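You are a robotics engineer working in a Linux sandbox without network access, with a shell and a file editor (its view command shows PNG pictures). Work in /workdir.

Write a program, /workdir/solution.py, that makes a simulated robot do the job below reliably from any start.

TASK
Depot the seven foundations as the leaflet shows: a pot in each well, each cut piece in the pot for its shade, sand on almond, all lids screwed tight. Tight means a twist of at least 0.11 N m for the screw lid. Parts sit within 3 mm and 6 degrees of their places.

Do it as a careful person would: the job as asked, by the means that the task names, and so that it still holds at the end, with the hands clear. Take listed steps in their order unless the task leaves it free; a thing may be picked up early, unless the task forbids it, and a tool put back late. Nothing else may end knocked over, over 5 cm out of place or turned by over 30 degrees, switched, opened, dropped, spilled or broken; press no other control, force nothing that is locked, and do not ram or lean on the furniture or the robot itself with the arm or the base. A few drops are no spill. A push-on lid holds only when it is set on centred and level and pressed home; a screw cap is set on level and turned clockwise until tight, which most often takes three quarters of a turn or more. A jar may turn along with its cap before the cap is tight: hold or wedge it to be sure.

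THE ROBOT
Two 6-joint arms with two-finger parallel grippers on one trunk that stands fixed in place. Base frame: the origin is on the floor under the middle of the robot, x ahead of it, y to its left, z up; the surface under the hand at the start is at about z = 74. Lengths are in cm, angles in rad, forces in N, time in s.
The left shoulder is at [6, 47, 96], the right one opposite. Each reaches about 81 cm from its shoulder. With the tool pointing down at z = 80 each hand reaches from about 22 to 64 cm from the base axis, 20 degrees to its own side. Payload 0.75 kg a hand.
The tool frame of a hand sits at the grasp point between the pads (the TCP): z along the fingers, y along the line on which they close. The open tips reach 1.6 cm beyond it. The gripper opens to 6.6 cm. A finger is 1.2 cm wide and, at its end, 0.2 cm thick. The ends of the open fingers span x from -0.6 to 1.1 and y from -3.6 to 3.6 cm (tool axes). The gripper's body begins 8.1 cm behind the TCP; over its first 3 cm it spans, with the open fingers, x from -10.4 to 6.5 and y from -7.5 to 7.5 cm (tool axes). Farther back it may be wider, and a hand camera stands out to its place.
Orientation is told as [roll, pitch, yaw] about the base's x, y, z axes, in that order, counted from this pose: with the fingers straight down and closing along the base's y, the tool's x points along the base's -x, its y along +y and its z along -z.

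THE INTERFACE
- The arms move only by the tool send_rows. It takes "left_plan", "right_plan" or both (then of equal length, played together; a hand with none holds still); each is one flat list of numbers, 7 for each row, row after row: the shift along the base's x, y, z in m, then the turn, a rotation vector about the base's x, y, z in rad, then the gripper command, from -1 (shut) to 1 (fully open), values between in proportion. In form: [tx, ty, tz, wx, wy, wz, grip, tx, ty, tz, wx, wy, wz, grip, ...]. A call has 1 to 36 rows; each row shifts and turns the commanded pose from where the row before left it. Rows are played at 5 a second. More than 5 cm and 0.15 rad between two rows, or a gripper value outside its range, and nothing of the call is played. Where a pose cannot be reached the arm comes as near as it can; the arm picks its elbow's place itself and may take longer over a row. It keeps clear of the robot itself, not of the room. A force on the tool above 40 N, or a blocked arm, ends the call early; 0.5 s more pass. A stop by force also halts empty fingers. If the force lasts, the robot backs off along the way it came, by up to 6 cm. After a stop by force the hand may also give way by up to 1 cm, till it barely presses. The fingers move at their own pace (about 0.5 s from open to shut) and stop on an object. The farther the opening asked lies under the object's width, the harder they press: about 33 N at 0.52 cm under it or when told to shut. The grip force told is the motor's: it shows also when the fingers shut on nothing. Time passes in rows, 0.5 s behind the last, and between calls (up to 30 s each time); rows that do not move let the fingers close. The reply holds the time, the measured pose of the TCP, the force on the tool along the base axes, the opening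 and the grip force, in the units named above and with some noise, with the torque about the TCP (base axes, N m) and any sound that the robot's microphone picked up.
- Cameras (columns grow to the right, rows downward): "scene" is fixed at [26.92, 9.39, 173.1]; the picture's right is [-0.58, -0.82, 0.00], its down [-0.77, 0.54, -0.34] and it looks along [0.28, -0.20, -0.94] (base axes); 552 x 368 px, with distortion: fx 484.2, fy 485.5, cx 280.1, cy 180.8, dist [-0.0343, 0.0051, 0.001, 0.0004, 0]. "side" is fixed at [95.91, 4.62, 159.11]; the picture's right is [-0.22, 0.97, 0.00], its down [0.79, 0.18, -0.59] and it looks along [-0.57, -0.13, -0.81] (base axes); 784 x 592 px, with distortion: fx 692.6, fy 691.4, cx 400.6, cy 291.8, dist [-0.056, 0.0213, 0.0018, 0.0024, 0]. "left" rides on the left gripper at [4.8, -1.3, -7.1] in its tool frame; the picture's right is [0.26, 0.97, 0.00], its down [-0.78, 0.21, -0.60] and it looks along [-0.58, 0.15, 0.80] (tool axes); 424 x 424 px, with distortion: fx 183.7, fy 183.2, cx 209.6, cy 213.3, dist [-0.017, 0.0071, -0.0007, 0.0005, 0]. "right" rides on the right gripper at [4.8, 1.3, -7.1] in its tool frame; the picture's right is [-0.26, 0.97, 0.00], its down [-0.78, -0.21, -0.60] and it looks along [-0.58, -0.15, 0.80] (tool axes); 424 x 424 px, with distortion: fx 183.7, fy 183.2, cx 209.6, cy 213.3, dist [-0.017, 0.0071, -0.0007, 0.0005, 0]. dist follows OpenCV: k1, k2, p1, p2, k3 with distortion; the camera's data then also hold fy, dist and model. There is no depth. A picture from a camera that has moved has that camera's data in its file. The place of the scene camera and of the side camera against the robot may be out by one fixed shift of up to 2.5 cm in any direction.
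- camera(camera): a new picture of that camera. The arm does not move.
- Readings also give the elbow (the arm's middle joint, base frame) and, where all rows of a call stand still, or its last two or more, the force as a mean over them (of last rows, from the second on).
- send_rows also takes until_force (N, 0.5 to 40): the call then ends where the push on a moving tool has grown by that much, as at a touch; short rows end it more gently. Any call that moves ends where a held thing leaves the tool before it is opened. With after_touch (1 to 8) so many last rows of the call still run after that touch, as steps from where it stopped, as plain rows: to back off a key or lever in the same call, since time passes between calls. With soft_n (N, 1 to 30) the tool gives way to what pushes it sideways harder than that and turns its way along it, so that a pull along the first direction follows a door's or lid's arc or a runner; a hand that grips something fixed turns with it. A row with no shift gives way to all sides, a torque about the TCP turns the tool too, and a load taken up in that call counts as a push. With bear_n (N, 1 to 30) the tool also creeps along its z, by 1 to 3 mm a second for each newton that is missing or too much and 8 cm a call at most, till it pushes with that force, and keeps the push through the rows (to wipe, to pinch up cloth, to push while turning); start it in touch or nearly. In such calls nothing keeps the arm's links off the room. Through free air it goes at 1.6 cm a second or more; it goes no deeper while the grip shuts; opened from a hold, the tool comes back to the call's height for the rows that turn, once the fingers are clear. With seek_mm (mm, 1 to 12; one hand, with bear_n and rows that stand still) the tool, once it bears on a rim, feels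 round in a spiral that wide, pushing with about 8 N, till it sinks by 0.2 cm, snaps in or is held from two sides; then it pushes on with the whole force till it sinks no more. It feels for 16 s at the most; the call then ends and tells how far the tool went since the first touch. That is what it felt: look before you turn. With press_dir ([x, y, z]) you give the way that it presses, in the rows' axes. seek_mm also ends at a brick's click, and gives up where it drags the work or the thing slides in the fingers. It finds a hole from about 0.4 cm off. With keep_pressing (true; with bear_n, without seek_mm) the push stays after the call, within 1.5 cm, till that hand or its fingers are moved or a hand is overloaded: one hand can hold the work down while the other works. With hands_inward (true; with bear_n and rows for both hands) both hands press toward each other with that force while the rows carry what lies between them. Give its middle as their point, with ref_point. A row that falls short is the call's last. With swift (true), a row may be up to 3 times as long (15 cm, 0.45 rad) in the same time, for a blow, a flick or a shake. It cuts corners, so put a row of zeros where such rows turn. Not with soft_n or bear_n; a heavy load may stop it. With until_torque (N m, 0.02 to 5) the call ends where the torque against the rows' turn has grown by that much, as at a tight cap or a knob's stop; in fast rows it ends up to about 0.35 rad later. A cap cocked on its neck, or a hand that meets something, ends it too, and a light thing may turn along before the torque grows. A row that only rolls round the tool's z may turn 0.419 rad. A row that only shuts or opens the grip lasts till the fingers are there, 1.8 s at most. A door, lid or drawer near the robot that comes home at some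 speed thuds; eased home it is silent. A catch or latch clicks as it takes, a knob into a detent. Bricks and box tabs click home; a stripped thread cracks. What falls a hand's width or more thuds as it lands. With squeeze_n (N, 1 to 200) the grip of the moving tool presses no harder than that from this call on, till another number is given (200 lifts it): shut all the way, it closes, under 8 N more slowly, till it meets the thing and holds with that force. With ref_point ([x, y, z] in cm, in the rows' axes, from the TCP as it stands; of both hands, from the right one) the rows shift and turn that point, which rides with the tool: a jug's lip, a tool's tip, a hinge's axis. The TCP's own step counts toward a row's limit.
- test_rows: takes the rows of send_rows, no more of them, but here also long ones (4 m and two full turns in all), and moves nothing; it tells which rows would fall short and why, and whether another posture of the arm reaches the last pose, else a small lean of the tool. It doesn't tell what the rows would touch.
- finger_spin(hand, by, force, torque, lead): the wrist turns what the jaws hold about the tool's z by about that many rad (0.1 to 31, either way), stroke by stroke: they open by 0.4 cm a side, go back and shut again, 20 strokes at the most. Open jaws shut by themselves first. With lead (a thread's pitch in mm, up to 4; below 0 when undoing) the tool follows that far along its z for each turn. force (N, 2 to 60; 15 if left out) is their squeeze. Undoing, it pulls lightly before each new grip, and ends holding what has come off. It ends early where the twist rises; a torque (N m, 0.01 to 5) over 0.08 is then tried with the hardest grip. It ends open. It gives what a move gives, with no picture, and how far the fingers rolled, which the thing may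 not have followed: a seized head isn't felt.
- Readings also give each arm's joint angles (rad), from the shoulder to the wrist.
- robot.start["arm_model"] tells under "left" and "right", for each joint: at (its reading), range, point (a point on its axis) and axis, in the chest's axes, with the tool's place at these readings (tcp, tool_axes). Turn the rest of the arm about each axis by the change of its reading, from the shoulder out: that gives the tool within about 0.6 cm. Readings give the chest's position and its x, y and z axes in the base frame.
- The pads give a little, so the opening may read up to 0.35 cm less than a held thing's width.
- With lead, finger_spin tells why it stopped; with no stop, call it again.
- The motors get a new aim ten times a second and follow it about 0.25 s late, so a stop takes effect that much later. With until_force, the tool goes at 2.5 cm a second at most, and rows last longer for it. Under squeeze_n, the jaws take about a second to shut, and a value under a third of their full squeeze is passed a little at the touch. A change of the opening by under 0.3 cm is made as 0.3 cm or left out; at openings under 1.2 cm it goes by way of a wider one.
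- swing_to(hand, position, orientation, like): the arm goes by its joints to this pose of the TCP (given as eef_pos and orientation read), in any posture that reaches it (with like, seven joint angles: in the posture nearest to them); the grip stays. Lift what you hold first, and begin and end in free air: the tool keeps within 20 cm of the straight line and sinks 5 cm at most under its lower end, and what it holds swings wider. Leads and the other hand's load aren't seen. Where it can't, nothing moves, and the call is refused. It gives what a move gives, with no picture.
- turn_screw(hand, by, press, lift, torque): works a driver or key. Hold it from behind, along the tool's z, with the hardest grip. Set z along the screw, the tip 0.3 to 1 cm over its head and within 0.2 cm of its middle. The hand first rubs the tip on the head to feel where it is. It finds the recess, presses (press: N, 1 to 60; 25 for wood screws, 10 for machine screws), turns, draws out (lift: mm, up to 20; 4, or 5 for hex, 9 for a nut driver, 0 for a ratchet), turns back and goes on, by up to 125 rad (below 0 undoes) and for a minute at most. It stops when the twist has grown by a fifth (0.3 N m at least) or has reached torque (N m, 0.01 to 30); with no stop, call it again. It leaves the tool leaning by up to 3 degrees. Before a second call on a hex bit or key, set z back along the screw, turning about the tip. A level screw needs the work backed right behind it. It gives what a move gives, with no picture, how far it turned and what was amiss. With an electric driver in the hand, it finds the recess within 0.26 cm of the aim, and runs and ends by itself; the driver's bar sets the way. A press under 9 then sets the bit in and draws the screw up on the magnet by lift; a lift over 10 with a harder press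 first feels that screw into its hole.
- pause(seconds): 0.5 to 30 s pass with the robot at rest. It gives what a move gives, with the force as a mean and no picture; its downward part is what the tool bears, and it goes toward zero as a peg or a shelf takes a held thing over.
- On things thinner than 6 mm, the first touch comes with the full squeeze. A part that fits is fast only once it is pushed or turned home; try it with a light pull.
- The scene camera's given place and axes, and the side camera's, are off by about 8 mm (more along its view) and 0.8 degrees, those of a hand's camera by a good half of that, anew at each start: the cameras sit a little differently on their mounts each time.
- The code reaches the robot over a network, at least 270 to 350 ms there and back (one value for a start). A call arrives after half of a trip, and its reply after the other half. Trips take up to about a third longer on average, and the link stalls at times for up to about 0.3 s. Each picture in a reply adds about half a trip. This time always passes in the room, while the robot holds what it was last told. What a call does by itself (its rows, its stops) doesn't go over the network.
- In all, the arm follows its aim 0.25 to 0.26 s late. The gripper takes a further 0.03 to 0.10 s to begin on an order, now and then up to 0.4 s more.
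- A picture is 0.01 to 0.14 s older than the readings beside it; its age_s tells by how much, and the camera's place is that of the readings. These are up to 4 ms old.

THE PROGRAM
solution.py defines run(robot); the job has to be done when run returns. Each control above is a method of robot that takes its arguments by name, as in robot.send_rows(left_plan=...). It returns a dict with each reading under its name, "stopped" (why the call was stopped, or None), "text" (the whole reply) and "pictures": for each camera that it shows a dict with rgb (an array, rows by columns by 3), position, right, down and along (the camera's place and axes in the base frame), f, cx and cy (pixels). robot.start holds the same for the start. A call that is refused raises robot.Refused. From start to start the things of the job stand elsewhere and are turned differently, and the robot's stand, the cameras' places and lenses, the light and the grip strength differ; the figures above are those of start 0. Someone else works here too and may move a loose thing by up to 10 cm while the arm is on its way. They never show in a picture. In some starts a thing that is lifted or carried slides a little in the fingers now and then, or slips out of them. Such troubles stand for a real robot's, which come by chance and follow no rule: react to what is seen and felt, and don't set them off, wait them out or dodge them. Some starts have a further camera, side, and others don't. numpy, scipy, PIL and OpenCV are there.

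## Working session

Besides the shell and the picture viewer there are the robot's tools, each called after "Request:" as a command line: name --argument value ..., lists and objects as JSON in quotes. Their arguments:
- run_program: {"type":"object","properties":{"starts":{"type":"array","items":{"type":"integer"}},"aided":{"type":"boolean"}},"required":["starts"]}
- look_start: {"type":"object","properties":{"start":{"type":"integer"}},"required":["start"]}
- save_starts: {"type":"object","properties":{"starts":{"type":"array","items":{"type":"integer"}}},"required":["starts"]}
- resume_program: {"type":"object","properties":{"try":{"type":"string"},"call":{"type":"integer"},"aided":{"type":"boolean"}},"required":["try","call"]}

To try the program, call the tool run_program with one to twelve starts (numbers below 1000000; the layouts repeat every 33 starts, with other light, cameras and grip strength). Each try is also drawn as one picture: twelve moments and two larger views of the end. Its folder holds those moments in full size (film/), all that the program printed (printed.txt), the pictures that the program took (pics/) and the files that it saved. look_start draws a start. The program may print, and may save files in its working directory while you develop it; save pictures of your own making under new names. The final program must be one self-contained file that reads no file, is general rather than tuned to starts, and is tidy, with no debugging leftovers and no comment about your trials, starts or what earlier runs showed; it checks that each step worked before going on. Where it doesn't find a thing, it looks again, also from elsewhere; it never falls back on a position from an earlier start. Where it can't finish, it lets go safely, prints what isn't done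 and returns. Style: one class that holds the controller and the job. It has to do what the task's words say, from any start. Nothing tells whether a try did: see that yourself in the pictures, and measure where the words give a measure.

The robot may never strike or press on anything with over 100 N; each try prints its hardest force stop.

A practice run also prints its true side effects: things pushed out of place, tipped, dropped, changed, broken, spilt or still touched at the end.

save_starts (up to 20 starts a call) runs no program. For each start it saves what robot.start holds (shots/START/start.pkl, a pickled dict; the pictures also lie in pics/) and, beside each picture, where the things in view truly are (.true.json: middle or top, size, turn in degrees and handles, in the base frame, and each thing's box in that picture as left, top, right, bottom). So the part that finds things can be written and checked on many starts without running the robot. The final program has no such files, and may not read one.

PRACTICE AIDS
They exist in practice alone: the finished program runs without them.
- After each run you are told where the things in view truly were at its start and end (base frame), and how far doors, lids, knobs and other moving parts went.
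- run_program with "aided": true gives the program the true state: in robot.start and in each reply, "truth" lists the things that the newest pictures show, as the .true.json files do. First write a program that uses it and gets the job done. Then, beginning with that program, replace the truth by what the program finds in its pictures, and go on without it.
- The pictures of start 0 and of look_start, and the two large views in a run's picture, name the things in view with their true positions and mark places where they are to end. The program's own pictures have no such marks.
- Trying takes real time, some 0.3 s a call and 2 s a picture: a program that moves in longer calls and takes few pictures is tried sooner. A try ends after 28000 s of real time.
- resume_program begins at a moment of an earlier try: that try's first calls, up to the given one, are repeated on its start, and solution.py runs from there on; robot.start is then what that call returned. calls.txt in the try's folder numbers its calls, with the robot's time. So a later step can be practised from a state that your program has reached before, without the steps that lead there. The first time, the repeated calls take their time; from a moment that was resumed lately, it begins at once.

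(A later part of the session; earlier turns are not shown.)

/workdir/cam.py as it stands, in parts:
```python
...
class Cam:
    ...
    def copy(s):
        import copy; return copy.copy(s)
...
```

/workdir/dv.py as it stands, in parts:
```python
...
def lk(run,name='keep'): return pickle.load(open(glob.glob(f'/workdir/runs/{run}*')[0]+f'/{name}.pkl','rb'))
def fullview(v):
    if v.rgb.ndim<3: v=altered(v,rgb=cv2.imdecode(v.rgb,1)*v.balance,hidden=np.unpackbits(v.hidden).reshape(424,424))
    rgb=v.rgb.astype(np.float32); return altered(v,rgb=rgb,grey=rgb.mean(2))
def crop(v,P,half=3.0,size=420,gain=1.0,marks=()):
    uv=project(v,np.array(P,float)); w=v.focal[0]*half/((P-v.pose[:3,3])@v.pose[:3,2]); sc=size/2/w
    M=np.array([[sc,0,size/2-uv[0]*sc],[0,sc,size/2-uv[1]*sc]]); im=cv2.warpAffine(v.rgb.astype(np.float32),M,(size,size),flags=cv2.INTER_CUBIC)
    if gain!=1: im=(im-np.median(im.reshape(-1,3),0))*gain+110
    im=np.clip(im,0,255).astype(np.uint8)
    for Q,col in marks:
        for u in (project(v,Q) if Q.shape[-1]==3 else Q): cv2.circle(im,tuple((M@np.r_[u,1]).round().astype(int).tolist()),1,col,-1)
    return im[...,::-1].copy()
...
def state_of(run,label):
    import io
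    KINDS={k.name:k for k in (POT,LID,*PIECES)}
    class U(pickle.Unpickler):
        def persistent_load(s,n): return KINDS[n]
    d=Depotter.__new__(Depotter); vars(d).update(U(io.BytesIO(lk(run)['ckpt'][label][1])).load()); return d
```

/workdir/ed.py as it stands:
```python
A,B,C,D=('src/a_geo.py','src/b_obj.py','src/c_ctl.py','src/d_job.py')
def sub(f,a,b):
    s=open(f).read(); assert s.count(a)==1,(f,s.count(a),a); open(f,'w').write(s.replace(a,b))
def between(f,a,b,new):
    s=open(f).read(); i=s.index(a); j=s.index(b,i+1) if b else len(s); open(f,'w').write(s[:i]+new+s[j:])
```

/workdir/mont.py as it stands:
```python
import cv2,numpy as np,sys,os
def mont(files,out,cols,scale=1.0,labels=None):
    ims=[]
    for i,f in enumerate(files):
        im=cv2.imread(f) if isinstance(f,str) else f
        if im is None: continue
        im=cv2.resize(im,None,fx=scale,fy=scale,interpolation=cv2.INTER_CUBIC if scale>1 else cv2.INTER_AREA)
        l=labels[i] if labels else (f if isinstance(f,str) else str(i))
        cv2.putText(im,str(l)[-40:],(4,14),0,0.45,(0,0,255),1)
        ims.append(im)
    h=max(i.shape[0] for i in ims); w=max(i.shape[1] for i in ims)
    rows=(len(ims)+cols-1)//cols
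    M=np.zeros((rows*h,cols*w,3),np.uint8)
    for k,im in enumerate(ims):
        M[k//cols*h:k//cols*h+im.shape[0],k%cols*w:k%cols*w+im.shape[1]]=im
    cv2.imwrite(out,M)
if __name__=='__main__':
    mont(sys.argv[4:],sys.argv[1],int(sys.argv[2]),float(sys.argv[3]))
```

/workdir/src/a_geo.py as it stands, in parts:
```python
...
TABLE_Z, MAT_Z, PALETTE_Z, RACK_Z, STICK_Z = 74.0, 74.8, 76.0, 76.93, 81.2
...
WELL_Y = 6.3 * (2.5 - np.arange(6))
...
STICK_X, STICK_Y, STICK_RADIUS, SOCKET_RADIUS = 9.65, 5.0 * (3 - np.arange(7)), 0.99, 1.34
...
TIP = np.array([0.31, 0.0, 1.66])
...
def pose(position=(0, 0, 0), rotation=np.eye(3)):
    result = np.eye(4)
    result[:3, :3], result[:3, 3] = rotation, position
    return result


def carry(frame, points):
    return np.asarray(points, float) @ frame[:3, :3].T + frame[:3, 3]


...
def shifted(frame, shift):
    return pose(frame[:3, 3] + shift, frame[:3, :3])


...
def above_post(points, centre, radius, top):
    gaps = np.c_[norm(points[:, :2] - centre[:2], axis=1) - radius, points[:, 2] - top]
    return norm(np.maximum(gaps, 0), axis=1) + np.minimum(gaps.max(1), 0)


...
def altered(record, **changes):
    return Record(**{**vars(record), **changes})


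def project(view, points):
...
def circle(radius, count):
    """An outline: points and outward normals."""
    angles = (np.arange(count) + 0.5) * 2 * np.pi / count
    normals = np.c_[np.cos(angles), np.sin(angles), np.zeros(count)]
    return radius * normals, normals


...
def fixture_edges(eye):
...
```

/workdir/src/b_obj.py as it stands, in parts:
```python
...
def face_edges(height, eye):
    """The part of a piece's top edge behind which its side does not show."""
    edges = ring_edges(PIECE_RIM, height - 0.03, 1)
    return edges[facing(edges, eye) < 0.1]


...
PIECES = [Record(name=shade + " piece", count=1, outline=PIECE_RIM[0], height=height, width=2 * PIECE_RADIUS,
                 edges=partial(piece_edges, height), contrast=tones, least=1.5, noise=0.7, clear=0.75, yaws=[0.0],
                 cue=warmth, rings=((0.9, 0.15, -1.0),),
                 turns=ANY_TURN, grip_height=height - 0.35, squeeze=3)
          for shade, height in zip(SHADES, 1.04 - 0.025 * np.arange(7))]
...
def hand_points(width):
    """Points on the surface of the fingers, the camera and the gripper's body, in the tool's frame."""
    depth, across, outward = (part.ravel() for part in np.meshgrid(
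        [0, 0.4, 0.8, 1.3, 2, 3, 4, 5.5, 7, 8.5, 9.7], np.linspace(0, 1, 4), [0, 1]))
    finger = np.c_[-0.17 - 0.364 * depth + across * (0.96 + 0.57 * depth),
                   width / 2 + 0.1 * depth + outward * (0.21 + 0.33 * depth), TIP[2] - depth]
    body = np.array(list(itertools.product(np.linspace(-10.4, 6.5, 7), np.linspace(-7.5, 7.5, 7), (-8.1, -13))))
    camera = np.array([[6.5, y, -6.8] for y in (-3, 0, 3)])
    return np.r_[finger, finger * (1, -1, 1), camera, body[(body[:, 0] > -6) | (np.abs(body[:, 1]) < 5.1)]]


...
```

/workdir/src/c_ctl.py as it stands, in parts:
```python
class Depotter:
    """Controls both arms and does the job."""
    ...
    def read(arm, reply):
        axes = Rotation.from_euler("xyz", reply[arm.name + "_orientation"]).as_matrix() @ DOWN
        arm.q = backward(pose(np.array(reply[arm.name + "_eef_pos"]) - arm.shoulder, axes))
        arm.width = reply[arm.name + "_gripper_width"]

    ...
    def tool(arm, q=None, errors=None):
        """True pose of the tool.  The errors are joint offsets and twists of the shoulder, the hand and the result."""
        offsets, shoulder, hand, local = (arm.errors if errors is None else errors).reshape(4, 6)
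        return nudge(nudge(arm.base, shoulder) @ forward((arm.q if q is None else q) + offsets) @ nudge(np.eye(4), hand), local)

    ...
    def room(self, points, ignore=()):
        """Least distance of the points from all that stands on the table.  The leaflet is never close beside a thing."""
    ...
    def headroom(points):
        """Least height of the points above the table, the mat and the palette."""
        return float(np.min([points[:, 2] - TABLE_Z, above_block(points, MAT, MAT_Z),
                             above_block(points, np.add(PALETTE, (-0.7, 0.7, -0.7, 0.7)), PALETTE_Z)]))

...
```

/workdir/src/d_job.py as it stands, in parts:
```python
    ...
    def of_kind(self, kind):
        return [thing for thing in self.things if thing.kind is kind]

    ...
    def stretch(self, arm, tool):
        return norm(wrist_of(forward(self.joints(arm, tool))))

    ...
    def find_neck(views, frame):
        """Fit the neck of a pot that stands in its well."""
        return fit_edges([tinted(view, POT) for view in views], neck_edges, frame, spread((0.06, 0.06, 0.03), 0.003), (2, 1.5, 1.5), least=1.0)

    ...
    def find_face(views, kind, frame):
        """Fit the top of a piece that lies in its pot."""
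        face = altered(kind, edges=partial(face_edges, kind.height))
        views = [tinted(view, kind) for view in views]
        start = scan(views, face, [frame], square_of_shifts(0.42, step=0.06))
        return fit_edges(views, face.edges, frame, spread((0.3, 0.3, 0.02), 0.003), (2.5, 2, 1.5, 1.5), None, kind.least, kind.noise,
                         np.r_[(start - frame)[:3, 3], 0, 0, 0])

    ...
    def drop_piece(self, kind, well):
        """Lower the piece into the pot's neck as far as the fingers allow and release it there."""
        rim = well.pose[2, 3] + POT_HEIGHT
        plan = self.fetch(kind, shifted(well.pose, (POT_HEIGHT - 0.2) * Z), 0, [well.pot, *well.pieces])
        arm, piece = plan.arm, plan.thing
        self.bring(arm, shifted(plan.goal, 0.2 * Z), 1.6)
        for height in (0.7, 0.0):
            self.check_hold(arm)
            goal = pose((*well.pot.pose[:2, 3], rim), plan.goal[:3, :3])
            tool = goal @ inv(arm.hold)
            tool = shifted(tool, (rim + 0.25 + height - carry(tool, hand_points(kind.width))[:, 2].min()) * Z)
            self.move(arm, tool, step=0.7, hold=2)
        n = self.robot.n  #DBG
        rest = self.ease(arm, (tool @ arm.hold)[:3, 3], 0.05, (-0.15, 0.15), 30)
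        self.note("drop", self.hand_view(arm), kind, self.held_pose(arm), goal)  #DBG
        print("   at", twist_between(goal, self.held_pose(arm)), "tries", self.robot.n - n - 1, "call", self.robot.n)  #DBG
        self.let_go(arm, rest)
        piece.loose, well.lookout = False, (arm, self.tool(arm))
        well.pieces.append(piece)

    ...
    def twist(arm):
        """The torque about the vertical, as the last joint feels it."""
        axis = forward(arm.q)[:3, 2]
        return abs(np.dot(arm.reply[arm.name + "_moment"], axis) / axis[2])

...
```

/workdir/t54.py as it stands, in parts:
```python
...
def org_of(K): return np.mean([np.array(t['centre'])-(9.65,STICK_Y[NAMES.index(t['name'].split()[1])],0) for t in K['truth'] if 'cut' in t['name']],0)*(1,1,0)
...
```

```bash
cd /workdir; cat > t110.py <<'E'
from dv import *
L=lk('035_start149','log'); d=state_of('035_start149','lid-3'); arm=d.right
d.read(arm,L[1075][2]); T=d.tool(arm)
for nx,ny in ((7,7),(13,11),(18,16),(60,60)):
    b=np.array(list(itertools.product(np.linspace(-10.4,6.5,nx),np.linspace(-7.5,7.5,ny),(-8.1,))))
    b=b[(b[:,0]>-6)|(np.abs(b[:,1])<5.1)]
    g=above_post(carry(T,b),np.array([STICK_X,-15]),STICK_RADIUS,STICK_Z); print(nx,ny,len(b),g.min().round(2),b[g.argmin()])
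print(carry(inv(T),np.array([STICK_X,-15,81.1])))
E
python t110.py; grep -n "cocoa" -A42 runs/035_start154/out.txt | sed -n 1,75p | cut -c1-175
```

```text
7 7 45 0.55 [-10.4   0.   -8.1]
13 11 127 0.09 [-10.4   1.5  -8.1]
18 16 258 0.09 [-10.4   1.5  -8.1]
60 60 3280 0.04 [-10.4    1.14  -8.1 ]
[-10.84   1.16  -9.48]
78:pick cocoa piece right -49 [ 9.6 15.  81.1] call 184
79-   sight 1.61 [-0.1  -0.15  0.34] 81
80-   grip 1.7 2.5 [-0.01  0.14 -0.08] 57.2
81-   hold 1.36 [ 0.12  0.06 -0.  ]
82-   hold 1.4 [ 0.1 -0.  -0. ]
83-   at [ 0.   -0.05  0.83  0.01 -0.   -0.01] tries 9 call 208
84-   let go [-0.05 -0.07 -0.08 -0.    0.01 -0.  ] 2.52 0.1
85:   piece cocoa piece [0.91] [ 0.04  0.3  -0.  ] pot 0.63 [-0.02  0.01 -0.  ] TRUE 0,3
86-      touch -33 [0.22 0.2  0.55] [-2.8, -2.7, 9.6] shift [-0.04 -0.3  -0.  ]
87-      slid 9 [ 0.02 -0.06  0.09] [2.0, 3.7, 8.3] call 235
88:   piece cocoa piece [0.87] [0.02 0.28 0.  ] pot 0.58 [0.06 0.01 0.02] TRUE 0,3
89-      touch -33 [0.17 0.23 0.56] [-6.1, -4.4, 6.9] shift [-0.02 -0.28 -0.  ]
90-      slid 6 [0.11 0.04 0.17] [-7.7, -6.6, 8.8] call 261
91:   piece cocoa piece [0.91] [0.02 0.31 0.  ] pot 0.6 [0.06 0.01 0.03] TRUE 0,4
92-      touch -33 [0.21 0.18 0.56] [-4.0, -4.3, 9.3] shift [-0.02 -0.31 -0.  ]
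93-      slid 7 [0.15 0.17 0.43] [-2.0, -1.4, 7.8] call 285
94:   piece cocoa piece [0.93] [-0.01  0.26  0.  ] pot 0.66 [ 0.06 -0.05  0.02] TRUE -1,3
95-      touch -33 [0.15 0.3  0.5 ] [-7.8, -6.8, 7.5] shift [ 0.01 -0.26 -0.  ]
96-      slid 7 [0.1  0.19 0.34] [-4.6, -1.9, 5.7] call 314
97:   piece cocoa piece [0.91] [-0.02  0.21  0.  ] pot 0.63 [ 0.07 -0.01  0.03] TRUE -1,3
98-pick chestnut piece right -43 [ 9.6 10.  81.1] call 323
99-   sight 1.4 [ 0.01 -0.15  0.29] 112
100-   grip 1.68 3.9 [-0.06 -0.09 -0.09] 55.7
101-   hold 1.54 [ 0.1  -0.03 -0.  ]
102-   hold 1.46 [ 0.1  -0.03 -0.  ]
103-   at [-0.01 -0.04 -0.28  0.01 -0.    0.  ] tries 15 call 353
104-   let go [-0.08  0.01 -0.05 -0.01  0.    0.  ] 2.5 0.0
105-   piece chestnut piece [0.85] [-0.1  -0.04 -0.  ] pot 0.69 [ 0.05  0.04 -0.  ] TRUE -1,0
106-pick amber piece right -34 [ 9.6  5.  81.1] call 362
107-   sight 1.45 [-0.03 -0.03  0.05] 141
108-   grip 1.7 3.5 [ 0.05 -0.03 -0.09] 55.6
109-   hold 1.58 [-0.02  0.03 -0.  ]
110-   hold 1.47 [-0.01  0.02 -0.  ]
111-   at [-0.03 -0.02 -0.37 -0.01 -0.    0.02] tries 16 call 389
112-   let go [ 0.16 -0.07  0.07  0.   -0.   -0.01] 2.5 0.1
113-   piece amber piece [0.75] [ 0.02  0.01 -0.  ] pot 0.64 [ 0.05 -0.01  0.02] TRUE 0,1
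114-pick toffee piece right -28 [ 9.6  0.  81.1] call 398
115-   sight 1.44 [-0.   -0.03  0.13] 156
116-   grip 1.7 2.9 [ 0.08 -0.05 -0.07] 55.3
117-   hold 1.61 [-0.04  0.02 -0.  ]
118-   hold 1.61 [-0.04  0.02 -0.  ]
119-   at [ 0.03  0.03 -0.07  0.   -0.01  0.  ] tries 30 call 442
120-   let go [-0.02  0.01  0.01  0.    0.   -0.  ] 2.52 0.0
121-   piece toffee piece [0.79] [ 0.24 -0.01 -0.  ] pot 0.64 [0.06 0.03 0.02] TRUE 2,0
122-      touch 0 [0.18 0.1  0.15] [-6.9, -4.0, 5.4] shift [-0.24  0.01 -0.  ]
123-      slid 5 [-0.04  0.08  0.02] [7.1, 3.5, 7.9] call 463
124-   piece toffee piece [0.82] [ 0.23  0.07 -0.  ] pot 0.61 [-0.05 -0.    0.02] TRUE 2,0
125-      touch 0 [0.04 0.09 0.11] [-7.5, -5.1, 6.6] shift [-0.23 -0.07 -0.  ]
126-      slid 3 [-0.02  0.01  0.03] [0.2, -0.2, 7.3] call 485
127-   piece toffee piece [0.82] [ 0.03 -0.02 -0.  ] pot 0.62 [-0.05 -0.04  0.02] TRUE 0,0
128-pick honey piece right -28 [ 9.6 -5.  81.1] call 493
129-   sight 1.43 [ 0.04 -0.04  0.28] 189
130-   grip 1.7 3.8 [ 0.04  0.05 -0.  ] 52.6
131-   hold 1.48 [ 0.03  0.04 -0.  ]
132-   hold 1.68 [ 0.03  0.04 -0.  ]
133-   at [-0.02  0.01 -0.13  0.    0.   -0.01] tries 17 call 523
134-   let go [-0.04 -0.15  0.02 -0.01 -0.    0.  ] 2.5 0.1
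135-      SHORT 67 [-0.02 -0.01 -0.01] [ 0. -1. -1.  0.  0. -1.] call 527
136-   piece honey piece [0.81] [-0.13 -0.02  0.01] pot 0.62 [ 0.06 -0.02  0.02] TRUE -1,0
137-      touch 0 [0.19 0.06 0.11] [-8.1, -5.3, 5.4] shift [ 0.13  0.02 -0.  ]
138-      slid 4 [ 0.02 -0.01 -0.  ] [-9.2, -4.4, 7.4] call 542
139-   piece honey piece [0.63] [ 0.14  0.09 -0.  ] pot 0.64 [0.06 0.02 0.01] TRUE 1,1
```

```bash
cd /workdir; python - <<'E'
from ed import *
sub(A if 0 else B,"""    body = np.array(list(itertools.product(np.linspace(-10.4, 6.5, 7), np.linspace(-7.5, 7.5, 7), (-8.1, -13))))
""","""    body = np.array([(x, y, z) for z, count in ((-8.1, 13), (-13, 7))
                     for x in np.linspace(-10.4, 6.5, count) for y in np.linspace(-7.5, 7.5, count)])
""")
E
cat > t111.py <<'E'
from dv import *
run,a,b=sys.argv[1],int(sys.argv[2]),int(sys.argv[3])
K=lk(run); L=lk(run,'log'); d=state_of(run,sys.argv[4])
for i in range(a-1,b):
    name,kw,o=L[i]
    if name=='send_rows':
        arm=d.left if 'left_plan' in kw else d.right; s=arm.name; d.read(arm,o); T=d.tool(arm); P=carry(T,hand_points(arm.width))
        p=np.array(kw[s+'_plan']).reshape(-1,7); print(i+1,len(p),100*p[:,:3].sum(0),'|',carry(T,TIP),np.round(o[s+'_ft_force']),o[s+'_gripper_width'],(1000*arm.q).round(),round(d.stretch(arm,T),1),round(d.headroom(P),1),round(d.room(P,d.of_kind(PIECES[0])),1))
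E
python t111.py 035_start154 190 210 pots
```

```text
190 3 [0.31 0.31 1.54] | [ 9.79 15.33 82.39] [-1. -0.  1.] 3.24 [  750.  1039.   875.  -441.   385. -2616.] 57.1 4.5 0.9
191 3 [-0.12 -0.19 -0.05] | [ 9.78 14.99 82.13] [-3. -3. -0.] 3.24 [  750.  1040.   871.  -449.   408. -2607.] 57.2 4.5 0.8
192 2 [ 0.04 -0.02  0.  ] | [ 9.78 14.92 82.14] [-4. -3.  1.] 1.7 [  750.  1040.   869.  -449.   415. -2610.] 57.2 4.5 0.6
193 4 [0.11 0.01 3.39] | [ 9.83 14.96 83.91] [ 3.  2. -5.] 1.7 [  749.  1015.   856.  -412.   453. -2651.] 57.3 6.3 2.3
194 18 [-10.1    1.31  -6.37] | [-0.01 15.75 80.29] [-5. -5.  3.] 1.7 [  941.   890.  1238. -1092.   489. -1718.] 52.5 3.9 2.3
196 3 [-0.25 -0.1   0.37] | [ 0.   15.65 80.13] [ 4.  4. -2.] 1.7 [  941.   891.  1250. -1134.   482. -1680.] 52.4 3.6 2.1
198 4 [ 0.03  0.24 -1.23] | [-0.04 15.72 79.42] [-4. -6.  3.] 1.7 [  944.   906.  1249. -1168.   477. -1642.] 52.4 2.8 1.4
199 1 [ 0.14 -0.15  0.72] | [-0.04 15.68 79.39] [ 1.  2. -1.] 1.7 [  943.   906.  1249. -1167.   478. -1639.] 52.4 2.9 1.4
200 1 [-0.02  0.04  0.  ] | [-0.01 15.68 79.45] [ 2.  3. -1.] 1.7 [  944.   906.  1249. -1173.   479. -1632.] 52.4 2.9 1.5
201 1 [-0.03  0.03 -0.02] | [-0.01 15.69 79.46] [ 0.  2. -2.] 1.7 [  943.   906.  1250. -1173.   477. -1631.] 52.4 2.9 1.5
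202 1 [-0.03  0.04  0.02] | [-0.1  15.9  79.44] [ 2.  3. -1.] 1.7 [  943.   906.  1249. -1166.   467. -1634.] 52.4 2.9 1.5
203 1 [-0.01 -0.03 -0.04] | [-0.12 15.89 79.42] [ 0.  2. -2.] 1.7 [  943.   906.  1249. -1161.   467. -1639.] 52.4 2.9 1.4
204 1 [ 0.   -0.02  0.01] | [-0.12 15.89 79.42] [ 1.  2. -2.] 1.7 [  943.   906.  1249. -1161.   467. -1639.] 52.4 2.9 1.4
205 1 [ 0.   -0.02 -0.01] | [-0.12 15.69 79.36] [-1. -1. -1.] 1.7 [  944.   906.  1249. -1157.   477. -1635.] 52.4 2.9 1.4
206 1 [0.   0.03 0.02] | [-0.11 15.7  79.38] [-0. -1. -0.] 1.7 [  943.   906.  1248. -1155.   478. -1637.] 52.4 2.9 1.4
207 1 [-0.01  0.03  0.  ] | [-0.13 15.76 79.42] [ 1.  2. -1.] 1.7 [  944.   905.  1249. -1159.   476. -1635.] 52.4 2.9 1.4
209 1 [0.01 0.01 0.04] | [-0.17 15.7  79.34] [-3. -5. -1.] 2.52 [  943.   905.  1247. -1141.   478. -1652.] 52.4 3.0 1.4
```

```bash
cd /workdir; grep -n "sand piece" runs/035_start155/out.txt | cut -c1-170 | tail -8; awk '/checkpoint lid-9/,0' runs/035_start155/out.txt | grep -v "^      [0-9]" | cut -c1-150 | head -75
```

```text
134:pick sand piece right -28 [  9.6 -15.   81.1] call 428
141:   piece sand piece [0.41, 0.57] [ 0.11 -0.15 -0.  ] pot 0.46 [ 0.05  0.03 -0.01] TRUE -1,-1/-1,-1
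491:   piece sand piece [0.36, 0.68] [-0.35 -0.07  0.  ] pot 0.58 [0.06 0.02 0.01] TRUE -4,0/-4,-1
494:   piece sand piece [0.4, 0.86] [-0.01  0.04  0.01] pot 0.63 [0.06 0.03 0.  ] TRUE -1,1/0,0
497:   piece sand piece [0.38, 0.82] [-0.16 -0.04  0.01] pot 0.63 [-0.02 -0.01 -0.  ] TRUE -2,1/-2,0
527:   piece sand piece [0.38, 0.85] [-0.16 -0.05  0.01] pot 0.61 [ 0.05 -0.02 -0.01] TRUE -3,0/-2,0
== checkpoint lid-9 1321
pick lid right -28 [ -5.3 -36.1  74.2] call 1321
   sight 1.63 [ 0.09 -0.1  -0.21] 14
   grip 3.6 22.2 [-0.   -0.    0.07] 47.8
   hold 1.76 [0.02 0.   0.  ]
   feel 0.5 -0.155 [-1.5, 1.0, 7.8]
   hold 1.68 [-0.03 -0.   -0.  ]
   under 1.0 28 [-0.25  0.02]
   hold 1.65 [-0.03  0.01 -0.  ]
   under 0.93 27 [-0.24  0.02]
   hold 1.68 [-0.03  0.   -0.  ]
   under 0.93 27 [-0.22 -0.02]
   hold 1.64 [-0.02  0.01 -0.  ]
   under 0.97 28 [-0.22  0.03]
   hold 1.65 [-0.02  0.   -0.  ]
   under 0.9 26 [-0.19  0.01]
   hold 1.62 [-0.03  0.   -0.  ]
   under 0.79 23 [-0.19  0.01]
   hold 1.59 [-0.03  0.01 -0.  ]
   under 1.0 29 [-0.15  0.04]
   hold 1.62 [-0.03  0.   -0.  ]
   under 0.93 28 [-0.27 -0.  ]
   hold 1.62 [-0.03  0.01 -0.  ]
   under 0.93 28 [-0.28 -0.01]
   hold 1.65 [-0.03  0.01 -0.  ]
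   under 1.0 30 [-0.3   0.01]
   hold 1.65 [-0.03  0.01 -0.  ]
   under 0.94 29 [-0.31  0.03]
   hold 1.59 [-0.02  0.   -0.  ]
   under 0.91 29 [-0.29  0.04]
   hold 1.67 [-0.03  0.   -0.  ]
   under 0.41 12 [-0.32  0.25]
   hold 1.67 [-0.04  0.   -0.  ]
   under 0.94 30 [-0.51  0.2 ]
   hold 1.6 [-0.03  0.   -0.  ]
   under 0.94 30 [-0.44  0.2 ]
   hold 1.64 [-0.03  0.01 -0.  ]
   under 0.94 31 [-0.43  0.16]
   hold 1.68 [-0.03  0.   -0.  ]
   under 0.94 30 [-0.42  0.13]
   hold 1.63 [-0.03  0.   -0.  ]
   under 0.94 30 [-0.47  0.12]
   hover [-0.01 -0.02 -0.13 -0.02 -0.01  0.01] tries 114 call 1451
   let go [0.06 0.03 0.   0.   0.   0.01] 4.4 0.0
   rest 1.79 [ 0.02 -0.1  -0.51 -0.   -0.01] TRUE -4,0/-3,0
   under 0.53 16 [-0.1  -0.22]
REDO [-0.01 -0.27]
      lid 1.67 [ 0.04  0.   -0.07 -0.    0.  ] TRUE -4,0/-3,0
      pull 0 -0.02 0.34 [-0.6, 1.8, -0.1]
      pull 1 0.13 0.0 [3.0, 1.8, -3.0]
   hold 1.51 [ 0.1   0.04 -0.  ]
   let go [-0.06  0.02 -0.13  0.    0.    0.  ] 4.4 0.1
   piece sand piece [0.36, 0.68] [-0.35 -0.07  0.  ] pot 0.58 [0.06 0.02 0.01] TRUE -4,0/-4,-1
      touch 0 [0.07 0.05 0.08] [0.3, 1.3, 7.3] shift [ 0.2   0.05 -0.  ]
      slid 1 [-0.01 -0.05 -0.  ] [1.6, 1.2, 8.1] call 1483
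   piece sand piece [0.4, 0.86] [-0.01  0.04  0.01] pot 0.63 [0.06 0.03 0.  ] TRUE -1,1/0,0
      touch 0 [0.02 0.01 0.13] [-0.2, 0.8, 6.8] shift [-0.14 -0.06 -0.  ]
      slid 4 [0.11 0.06 0.01] [-3.9, -3.6, 3.9] call 1499
   piece sand piece [0.38, 0.82] [-0.16 -0.04  0.01] pot 0.63 [-0.02 -0.01 -0.  ] TRUE -2,1/-2,0
pick lid right -28 [ -8.7 -16.5  74.8] call 1506
   sight 1.26 [-0.07  0.01  0.03] 111
   grip 3.6 21.8 [-0.    0.07 -0.1 ] 52.1
   hold 1.75 [-0.02  0.01 -0.  ]
   feel 0.3 0.028 [-4.7, -3.2, 6.0]
   hold 1.72 [ 0.  0. -0.]
   under 0.59 16 [ 0.33 -0.05]
   hold 1.72 [ 0.01  0.   -0.  ]
   under 0.97 28 [0.12 0.06]
   hold 1.71 [ 0.02  0.   -0.  ]
   under 1.0 30 [0.11 0.06]
   hold 1.73 [ 0.01  0.   -0.  ]
   under 0.9 28 [0.13 0.06]
   hold 1.74 [ 0.  0. -0.]
   under 1.0 30 [0.11 0.07]
   hover [ 0.16  0.07 -0.08  0.01  0.    0.  ] tries 24 call 1548
```

```bash
cd /workdir; python - <<'E'
from ed import *
sub(D,"""            tool = shifted(tool, (rim + 0.25 + height - carry(tool, hand_points(kind.width))[:, 2].min()) * Z)
""","""            hand = carry(tool, hand_points(kind.width))
            tool = shifted(tool, (rim + 0.25 + height - hand[norm(hand - goal[:3, 3], axis=1) < 4, 2].min()) * Z)
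""")
E
cat > t112.py <<'E'
from t54 import *
run=sys.argv[1]; y=float(sys.argv[2]); K=lk(run); L=lk(run,'log'); org=org_of(K); last={}
for j,(nm,kw,r) in enumerate(L):
    if nm=='camera':
        cur={t['name'][:10]:(*(np.array(t['centre'])-org-(0,y,0)).round(1).tolist(),t['tilt']) for t in r['truth'] if abs(t['centre'][1]-org[1]-y)<2 and abs(t['centre'][0]-org[0])<2 and 'lid' not in t['name']}
        ch={k:v for k,v in cur.items() if last.get(k)!=v}
        if ch: print(j+1,ch)
        last.update(cur)
E
python t112.py 035_start155 -15.75 | head -60; python -c "
from dv import *
d=state_of('035_start155','lid-9'); w=d.wells[-1]; print(w.pot.pose[:3,3],[p.pose[:3,3] for p in w.pieces])"
```

```text
43 {'square pot': (0.2, -0.1, 78.3, 8)}
51 {'square pot': (0.1, 0.1, 76.4, 0)}
137 {'square pot': (0.1, -0.1, 76.4, 0)}
156 {'square pot': (0.1, 0.1, 76.4, 0)}
410 {'cut almond': (-0.1, 0.1, 79.5, 0)}
412 {'cut almond': (0.1, -0.1, 78.6, 0)}
419 {'cut almond': (-0.0, 0.1, 77.9, 0)}
421 {'cut almond': (-0.0, -0.1, 76.2, 0)}
437 {'cut sand p': (0.1, 0.1, 79.5, 2)}
439 {'cut sand p': (0.1, 0.1, 78.6, 1)}
451 {'cut sand p': (-0.0, 0.1, 78.0, 1)}
453 {'cut sand p': (-0.0, -0.1, 77.1, 0)}
1030 {'cut almond': (-0.0, 0.1, 76.2, 0)}
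1060 {'cut almond': (-0.0, -0.1, 76.2, 0)}
1158 {'cut almond': (0.1, 0.1, 76.2, 0)}
1188 {'cut almond': (-0.0, -0.1, 76.2, 0)}
1203 {'cut almond': (-0.0, 0.1, 76.2, 0)}
1321 {'cut almond': (-0.0, -0.1, 76.2, 0)}
1332 {'cut almond': (-0.0, 0.1, 76.1, 0), 'cut sand p': (-0.0, -0.1, 77.0, 0)}
1334 {'square pot': (-0.0, 0.1, 76.4, 0), 'cut almond': (-0.0, -0.1, 76.2, 0), 'cut sand p': (-0.0, -0.1, 77.1, 0)}
1357 {'square pot': (0.1, 0.1, 76.4, 0)}
1378 {'square pot': (-0.0, 0.1, 76.4, 0), 'cut almond': (-0.1, -0.1, 76.2, 0), 'cut sand p': (-0.1, -0.1, 77.1, 0)}
1392 {'square pot': (-0.1, 0.1, 76.4, 1), 'cut almond': (-0.1, -0.1, 76.2, 1), 'cut sand p': (-0.1, -0.1, 77.1, 1)}
1399 {'square pot': (-0.0, 0.1, 76.4, 0), 'cut almond': (-0.1, -0.1, 76.2, 0), 'cut sand p': (-0.1, -0.1, 77.1, 0)}
1413 {'square pot': (-0.1, -0.1, 76.6, 1), 'cut almond': (-0.5, -0.1, 76.4, 1), 'cut sand p': (-0.5, -0.1, 77.3, 1)}
1420 {'square pot': (0.1, 0.1, 76.8, 1), 'cut almond': (-0.4, 0.1, 76.5, 1), 'cut sand p': (-0.3, 0.1, 77.5, 1)}
1427 {'square pot': (0.1, 0.1, 76.8, 2), 'cut almond': (-0.3, 0.1, 76.6, 2), 'cut sand p': (-0.3, 0.1, 77.5, 2)}
1441 {'square pot': (0.1, -0.1, 76.8, 2), 'cut almond': (-0.3, 0.1, 76.5, 2), 'cut sand p': (-0.3, -0.1, 77.4, 2)}
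1448 {'square pot': (0.1, -0.1, 76.7, 2)}
1452 {'square pot': (0.1, -0.1, 76.6, 2), 'cut almond': (-0.3, 0.1, 76.4, 2), 'cut sand p': (-0.3, -0.1, 77.3, 2)}
1454 {'square pot': (0.1, -0.1, 76.4, 0), 'cut almond': (-0.3, -0.1, 76.2, 0), 'cut sand p': (-0.2, -0.1, 77.1, 0)}
1466 {'square pot': (0.2, 0.1, 76.4, 0), 'cut almond': (-0.2, 0.1, 76.2, 0)}
1486 {'cut almond': (0.1, 0.1, 76.2, 0), 'cut sand p': (0.2, 0.1, 77.1, 0)}
1502 {'square pot': (0.1, -0.1, 76.4, 0), 'cut almond': (-0.1, 0.1, 76.2, 0), 'cut sand p': (-0.1, -0.1, 77.1, 0)}
1519 {'square pot': (0.2, 0.1, 76.4, 0), 'cut almond': (-0.0, 0.1, 76.1, 0), 'cut sand p': (0.1, 0.1, 77.1, 0)}
1521 {'cut almond': (-0.0, 0.1, 76.2, 0)}
1544 {'cut sand p': (-0.0, 0.1, 77.1, 0)}
1567 {'square pot': (0.2, -0.1, 76.4, 0), 'cut almond': (-0.1, -0.1, 76.2, 0), 'cut sand p': (-0.0, -0.1, 77.1, 0)}
1587 {'cut almond': (-0.0, -0.1, 76.1, 0), 'cut sand p': (-0.0, -0.1, 77.0, 0)}
1589 {'cut almond': (-0.0, -0.1, 76.2, 0), 'cut sand p': (-0.0, -0.1, 77.1, 0)}
1655 {'square pot': (-0.0, 0.1, 76.4, 0), 'cut almond': (-0.2, 0.1, 76.2, 0), 'cut sand p': (-0.2, -0.1, 77.1, 0)}
1673 {'square pot': (-0.0, -0.1, 76.4, 0)}
[  0.05 -15.72  75.2 ] [array([  0.01, -15.76,  75.72]), array([  0.17, -15.86,  76.64])]
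```

```bash
cd /workdir; cat > t113.py <<'E'
from dv import *
ims=[]
for run in sys.argv[1:]:
    K=lk(run); ns=[n for n in K['notes'] if n[0]=='examine' and n[2]=='sand piece'][:3]
    for n in ns:
        v=fullview(n[1]); T=n[3]; E=face_edges(PIECES[-1].height,carry(inv(T),v.pose[:3,3]))
        ims.append(crop(v,T[:3,3]+0.9*Z,2.0,300,1.5,[(carry(T,E[:,:3]),(0,255,0))]))
cv2.imwrite('v/a.png',np.vstack([np.hstack(ims[i::3]) for i in range(3)]))
E
python t113.py 035_start155 035_start149 035_start152 035_start164; grep -h "piece sand piece\|piece almond piece" runs/03[25]*/out.txt | cut -c10-120
```

```text
almond piece 0.84 [-0.05  0.06 -0.  ] pot 0.69 [ 0.02  0.01 -0.01] TRUE 0,0
sand piece 0.93 [-0.18 -0.11 -0.  ] pot 0.56 [ 0.03  0.02 -0.  ] TRUE 0,0/-1,-2
sand piece 0.84 [-0.01 -0.06 -0.  ] pot 0.53 [ 0.05  0.06 -0.  ] TRUE 1,1/0,-1
almond piece 0.56 [-0.12  0.02 -0.  ] pot 0.54 [ 0.05  0.08 -0.01] TRUE -1,1
almond piece 0.69 [ 0.01  0.08 -0.  ] pot 0.54 [ 0.03  0.07 -0.01] TRUE 0,1
sand piece 0.9 [-0.21 -0.01 -0.  ] pot 0.53 [ 0.03  0.06 -0.03] TRUE 0,1/-2,0
sand piece 0.84 [-0.21 -0.04  0.01] pot 0.61 [ 0.02  0.03 -0.02] TRUE -1,1/-3,0
almond piece 0.67 [ 0.08  0.01 -0.  ] pot 0.67 [ 0.05 -0.06  0.  ] TRUE 0,0
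sand piece 0.96 [-0.09 -0.02 -0.  ] pot 0.6 [ 0.03 -0.06 -0.01] TRUE 0,0/-1,-1
sand piece 0.86 [-0.06 -0.28  0.01] pot 0.66 [ 0.1   0.05 -0.05] TRUE 0,0/-1,-2
sand piece 0.75 [-0.15 -0.12  0.  ] pot 0.69 [ 0.    0.06 -0.07] TRUE 0,1/-2,-1
sand piece 0.34 [ 0.14 -0.32 -0.  ] pot 0.22 [ 0.   -0.03  0.  ] TRUE -/-
almond piece 0.5 [-0.28 -0.13  0.  ] pot 0.48 [ 0.05  0.03 -0.  ] TRUE -2,-1
almond piece 0.78 [ 0.02  0.03 -0.  ] pot 0.5 [0.05 0.07 0.  ] TRUE 0,0
sand piece 0.94 [ 0.05  0.12 -0.  ] pot 0.49 [0.04 0.07 0.  ] TRUE 0,0/0,1
almond piece 0.69 [-0.05  0.15 -0.  ] pot 0.46 [-0.01 -0.02 -0.01] TRUE -1,0
almond piece 0.82 [-0.05  0.   -0.  ] pot 0.67 [ 0.09 -0.02  0.01] TRUE -1,-1
sand piece 0.9 [-0.18  0.03  0.01] pot 0.65 [ 0.09 -0.    0.02] TRUE -1,0/-2,0
sand piece 0.88 [0.04 0.1  0.01] pot 0.63 [0.1  0.03 0.03] TRUE 1,1/1,1
sand piece 0.77 [0.08 0.15 0.  ] pot 0.64 [0.   0.   0.01] TRUE 2,1/1,1
sand piece 0.95 [-0.05  0.03  0.01] pot 0.64 [ 0.   -0.01 -0.  ] TRUE 1,0/0,0
almond piece [0.67] [ 0.07 -0.02  0.01] pot 0.59 [ 0.04 -0.03 -0.  ] TRUE 0,0
sand piece [0.33, 0.79] [ 0.   -0.04  0.01] pot 0.56 [ 0.01 -0.07  0.02] TRUE 1,0/0,0
almond piece [0.63] [0.12 0.04 0.  ] pot 0.67 [-0.04 -0.   -0.01] TRUE 0,1
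almond piece [0.67] [-0.05 -0.06  0.  ] pot 0.68 [-0.05 -0.02 -0.01] TRUE 0,0
sand piece [0.45, 0.72] [0.16 0.   0.  ] pot 0.62 [-0.04 -0.02 -0.02] TRUE 0,0/2,0
almond piece [0.78] [0.   0.03 0.  ] pot 0.68 [ 0.06 -0.05  0.  ] TRUE 0,0
sand piece [0.49, 0.9] [-0.09  0.12  0.01] pot 0.6 [ 0.06 -0.04 -0.01] TRUE 0,1/-1,1
almond piece [0.72] [-0.05 -0.03  0.  ] pot 0.64 [ 0.06  0.03 -0.  ] TRUE -1,-1
sand piece [0.41, 0.57] [ 0.11 -0.15 -0.  ] pot 0.46 [ 0.05  0.03 -0.01] TRUE -1,-1/-1,-1
sand piece [0.36, 0.68] [-0.35 -0.07  0.  ] pot 0.58 [0.06 0.02 0.01] TRUE -4,0/-4,-1
sand piece [0.4, 0.86] [-0.01  0.04  0.01] pot 0.63 [0.06 0.03 0.  ] TRUE -1,1/0,0
sand piece [0.38, 0.82] [-0.16 -0.04  0.01] pot 0.63 [-0.02 -0.01 -0.  ] TRUE -2,1/-2,0
sand piece [0.38, 0.85] [-0.16 -0.05  0.01] pot 0.61 [ 0.05 -0.02 -0.01] TRUE -3,0/-2,0
almond piece [0.73] [-0.03 -0.03  0.  ] pot 0.68 [ 0.06  0.04 -0.03] TRUE -
sand piece [0.39, 0.81] [ 0.    0.03 -0.  ] pot 0.64 [ 0.05  0.04 -0.03] TRUE -/-
almond piece [0.7] [ 0.03 -0.09 -0.  ] pot 0.62 [-0.03  0.02 -0.02] TRUE 0,-1
sand piece [0.47, 0.94] [-0.13  0.05  0.  ] pot 0.65 [-0.02  0.02 -0.01] TRUE 0,-1/-1,0
```

View /workdir/v/a.png

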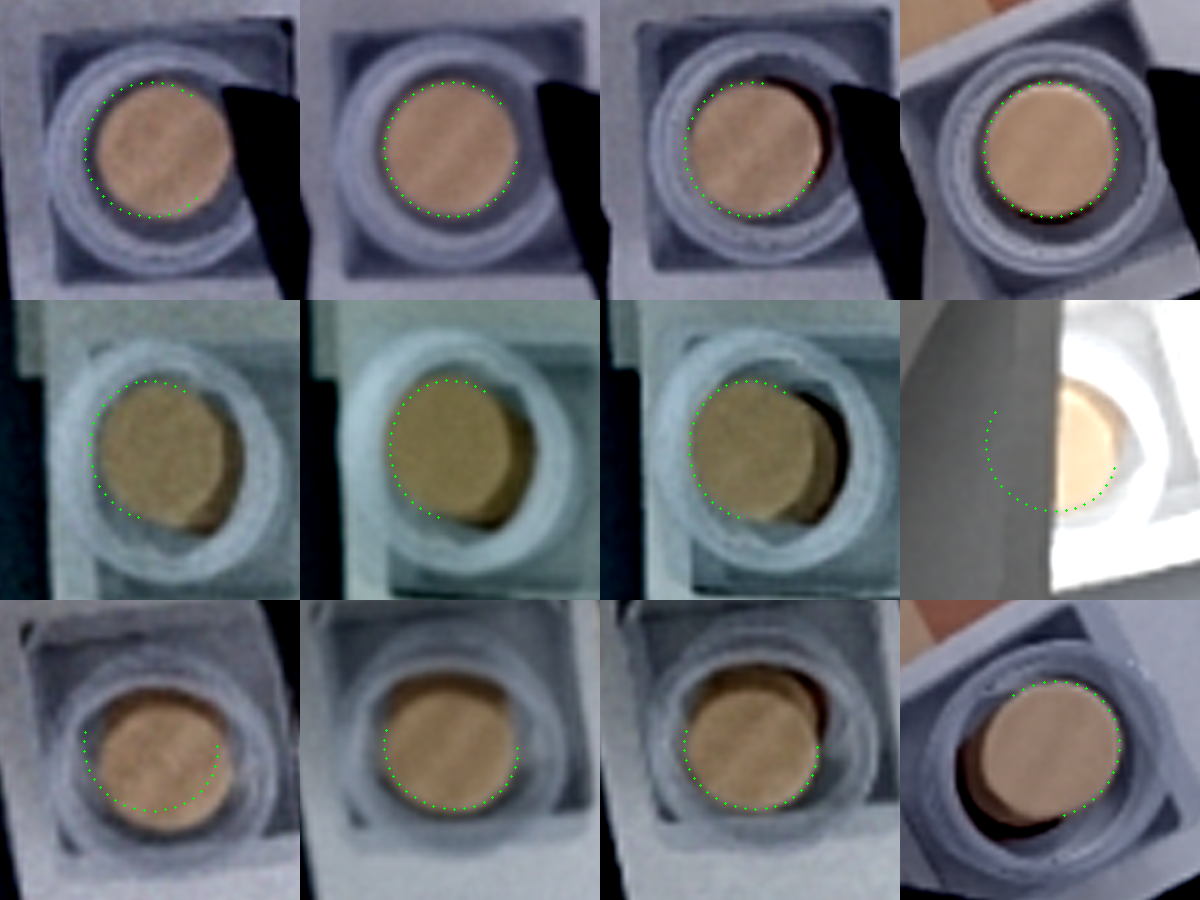

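```bash
cd /workdir; cat > t114.py <<'E'
from dv import *
ims=[]
for run in ('035_start164','035_start155'):
    K=lk(run); ns=[n for n in K['notes'] if n[0]=='examine' and n[2]=='sand piece'][:3]; row=[]
    for n in ns:
        v=fullview(n[1]); im=np.clip(v.rgb,0,255).astype(np.uint8)[...,::-1].copy(); im[v.hidden>0]//=2
        for u in project(v,fixture_edges(v.pose[:3,3])[:,:3]): cv2.circle(im,tuple(u.round().astype(int).tolist()),1,(0,255,0),-1)
        row.append(im); print(run,v.pose[:3,3],v.pose[:3,2],n[1].arm,n[1].width,getattr(v,'registered',None),v.fit.matched,round(v.fit.share,2))
    ims.append(np.hstack(row))
cv2.imwrite('v/a.png',np.vstack(ims))
E
python t114.py
```

```text
035_start164 [  0.21 -14.95  91.21] [ 0.1  -0.17 -0.98] right 2.52 True 122 0.87
035_start164 [ -5.03 -11.19  91.13] [ 0.12 -0.15 -0.98] right 2.52 True 94 0.91
035_start164 [ -0.64 -21.34  91.19] [ 0.08 -0.18 -0.98] right 2.52 True 77 0.9
035_start155 [ -1.28 -15.89  91.62] [ 0.14  0.17 -0.98] right 2.52 True 155 0.89
035_start155 [ -6.95 -13.21  91.64] [ 0.12  0.18 -0.98] right 2.52 True 124 0.9
035_start155 [ -1.04 -21.86  91.64] [ 0.15  0.15 -0.98] right 2.52 True 81 0.76
```

View /workdir/v/a.png

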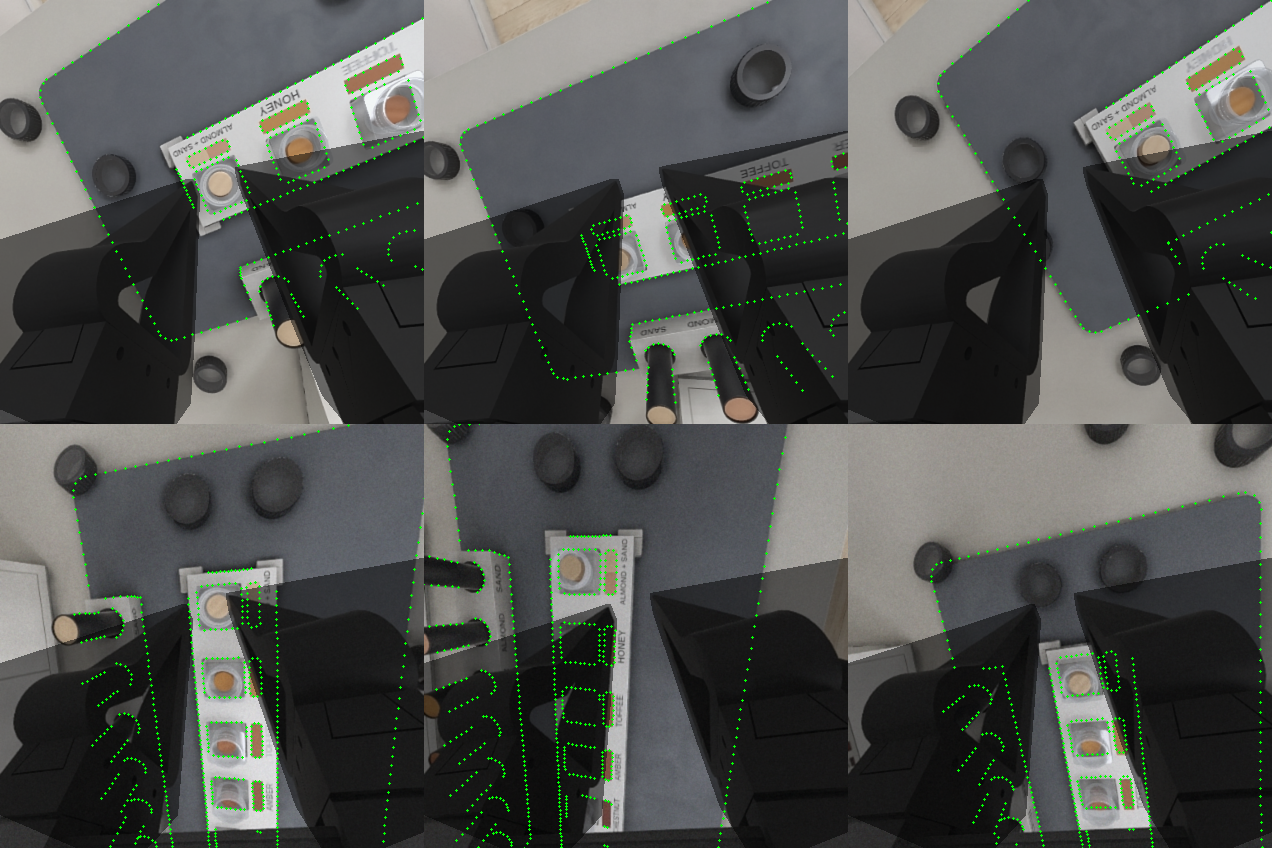

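```bash
cd /workdir; cat > t115.py <<'E'
from t54 import *
from multiprocessing import Pool
KN={k.name:k for k in PIECES}
def job(run):
    K=lk(run); org=org_of(K); ns=[n for n in K['notes'] if n[0]=='examine']; out=[]
    for i in range(0,len(ns)-2,3):
        g=ns[i:i+3]; views=[fullview(n[1]) for n in g]; kind=KN[g[0][2]]; T=g[0][3]; wy=WELL_Y[np.abs(WELL_Y-T[1,3]).argmin()]; W=pose((0,wy,75.2))
        tr=g[0][1].truth; pot=[t for t in tr if 'pot' in t['name'] and norm((np.array(t['centre'])-org)[:2]-(0,wy))<2]; pc=[t for t in tr if kind.name in t['name']]
        if not(pot and pc): continue
        true=np.array(pc[0]['centre'][:2])-pot[0]['centre'][:2]; F=pose((0,wy,T[2,3]))
        def joint(vs):
            n=Depotter.find_neck(vs,W); f=Depotter.find_face(vs,kind,pose((*n.pose[:2,3],T[2,3]))); return (f.pose-n.pose)[:2,3],n.share,f.share
        fits=[Depotter.find_face([v],kind,F) for v in views]; good=[(v,f) for v,f in zip(views,fits) if f.matched>10 and f.share>0.6]
        if not good: print(run,g[0][4],'none good',[(f.matched,round(f.share,2)) for f in fits]); continue
        mean=np.mean([f.twist[:3] for v,f in good],0); al=[altered(v,pose=shifted(v.pose,mean-f.twist[:3])) for v,f in good]
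        o,a=joint(views),joint(al); sp=max(norm(f.twist[:2]-mean[:2]) for v,f in good)
        out.append((run,g[0][4],kind.name,true,o[0],a[0],o[1],a[1],o[2],a[2],len(good),sp))
    return out
if __name__=='__main__':
    runs=[r.split('/')[-1] for r in glob.glob('runs/035*')+glob.glob('runs/032*')]
    R=sum(Pool(4).map(job,runs),[]); pickle.dump(R,open('v/r115.pkl','wb'))
    eo=np.array([r[4]-r[3] for r in R]); ea=np.array([r[5]-r[3] for r in R]); print(len(R),'old',eo.mean(0),eo.std(0).round(3)*10,'new',ea.mean(0),ea.std(0)*10, 'shares',np.mean([r[6:10] for r in R],0),'views',np.bincount([r[10] for r in R]))
    for r,a,b in zip(R,eo,ea):
        if max(norm(a),norm(b))>0.15 or r[11]>0.14: print(r[0][-3:],r[1],r[2][:6],r[3],'old',r[4],'new',r[5],np.round(r[6:],2))
E
nproc; time python t115.py
```

```text
2
032_start131 353 none good [(18, 0.56), (0, 0.0), (0, 0.0)]
032_start131 369 none good [(14, 0.45), (0, 0.0), (0, 0.0)]
032_start131 388 none good [(18, 0.58), (0, 0.0), (0, 0.0)]
032_start131 405 none good [(17, 0.55), (0, 0.0), (0, 0.0)]
032_start131 421 none good [(15, 0.48), (0, 0.0), (0, 0.0)]
032_start131 463 none good [(15, 0.5), (0, 0.0), (0, 0.0)]
138 old [ 0.03 -0.  ] [0.46 0.48] new [0.02 0.  ] [0.51 0.59] shares [0.62 0.6  0.82 0.87] views [ 0 12 32 94]
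155 460 sand p [-0.1 -0.1] old [ 0.11 -0.15] new [-0.05 -0.08] [0.46 0.48 0.57 0.9  3.   0.2 ]
155 841 amber  [ 0.  -0.3] old [ 0.01 -0.25] new [-0.29  0.13] [0.62 0.34 0.96 0.81 2.   0.44]
155 1476 sand p [-0.4 -0.1] old [-0.35 -0.07] new [-0.3  -0.08] [0.58 0.45 0.68 0.87 3.   0.27]
149 311 amber  [-0.1 -0.1] old [-0.03 -0.05] new [-0.14  0.05] [0.58 0.31 0.82 0.79 3.   0.45]
149 442 sand p [0. 0.] old [ 0.   -0.04] new [ 0.07 -0.09] [0.56 0.41 0.79 0.79 3.   0.18]
149 1174 honey  [0.  0.1] old [0.15 0.03] new [0.06 0.1 ] [0.26 0.6  0.55 0.7  2.   0.02]
141 449 almond [-0.1  0. ] old [-0.05  0.15] new [-0.04  0.16] [0.46 0.52 0.69 0.64 1.   0.  ]
141 469 almond [-0.1 -0.1] old [-0.05  0.  ] new [ 0.05 -0.06] [0.67 0.4  0.82 0.84 1.   0.  ]
141 516 sand p [0.1 0.1] old [0.04 0.1 ] new [0.22 0.17] [0.63 0.49 0.88 0.98 3.   0.16]
real	0m14.414s
user	0m23.805s
sys	0m3.042s
```

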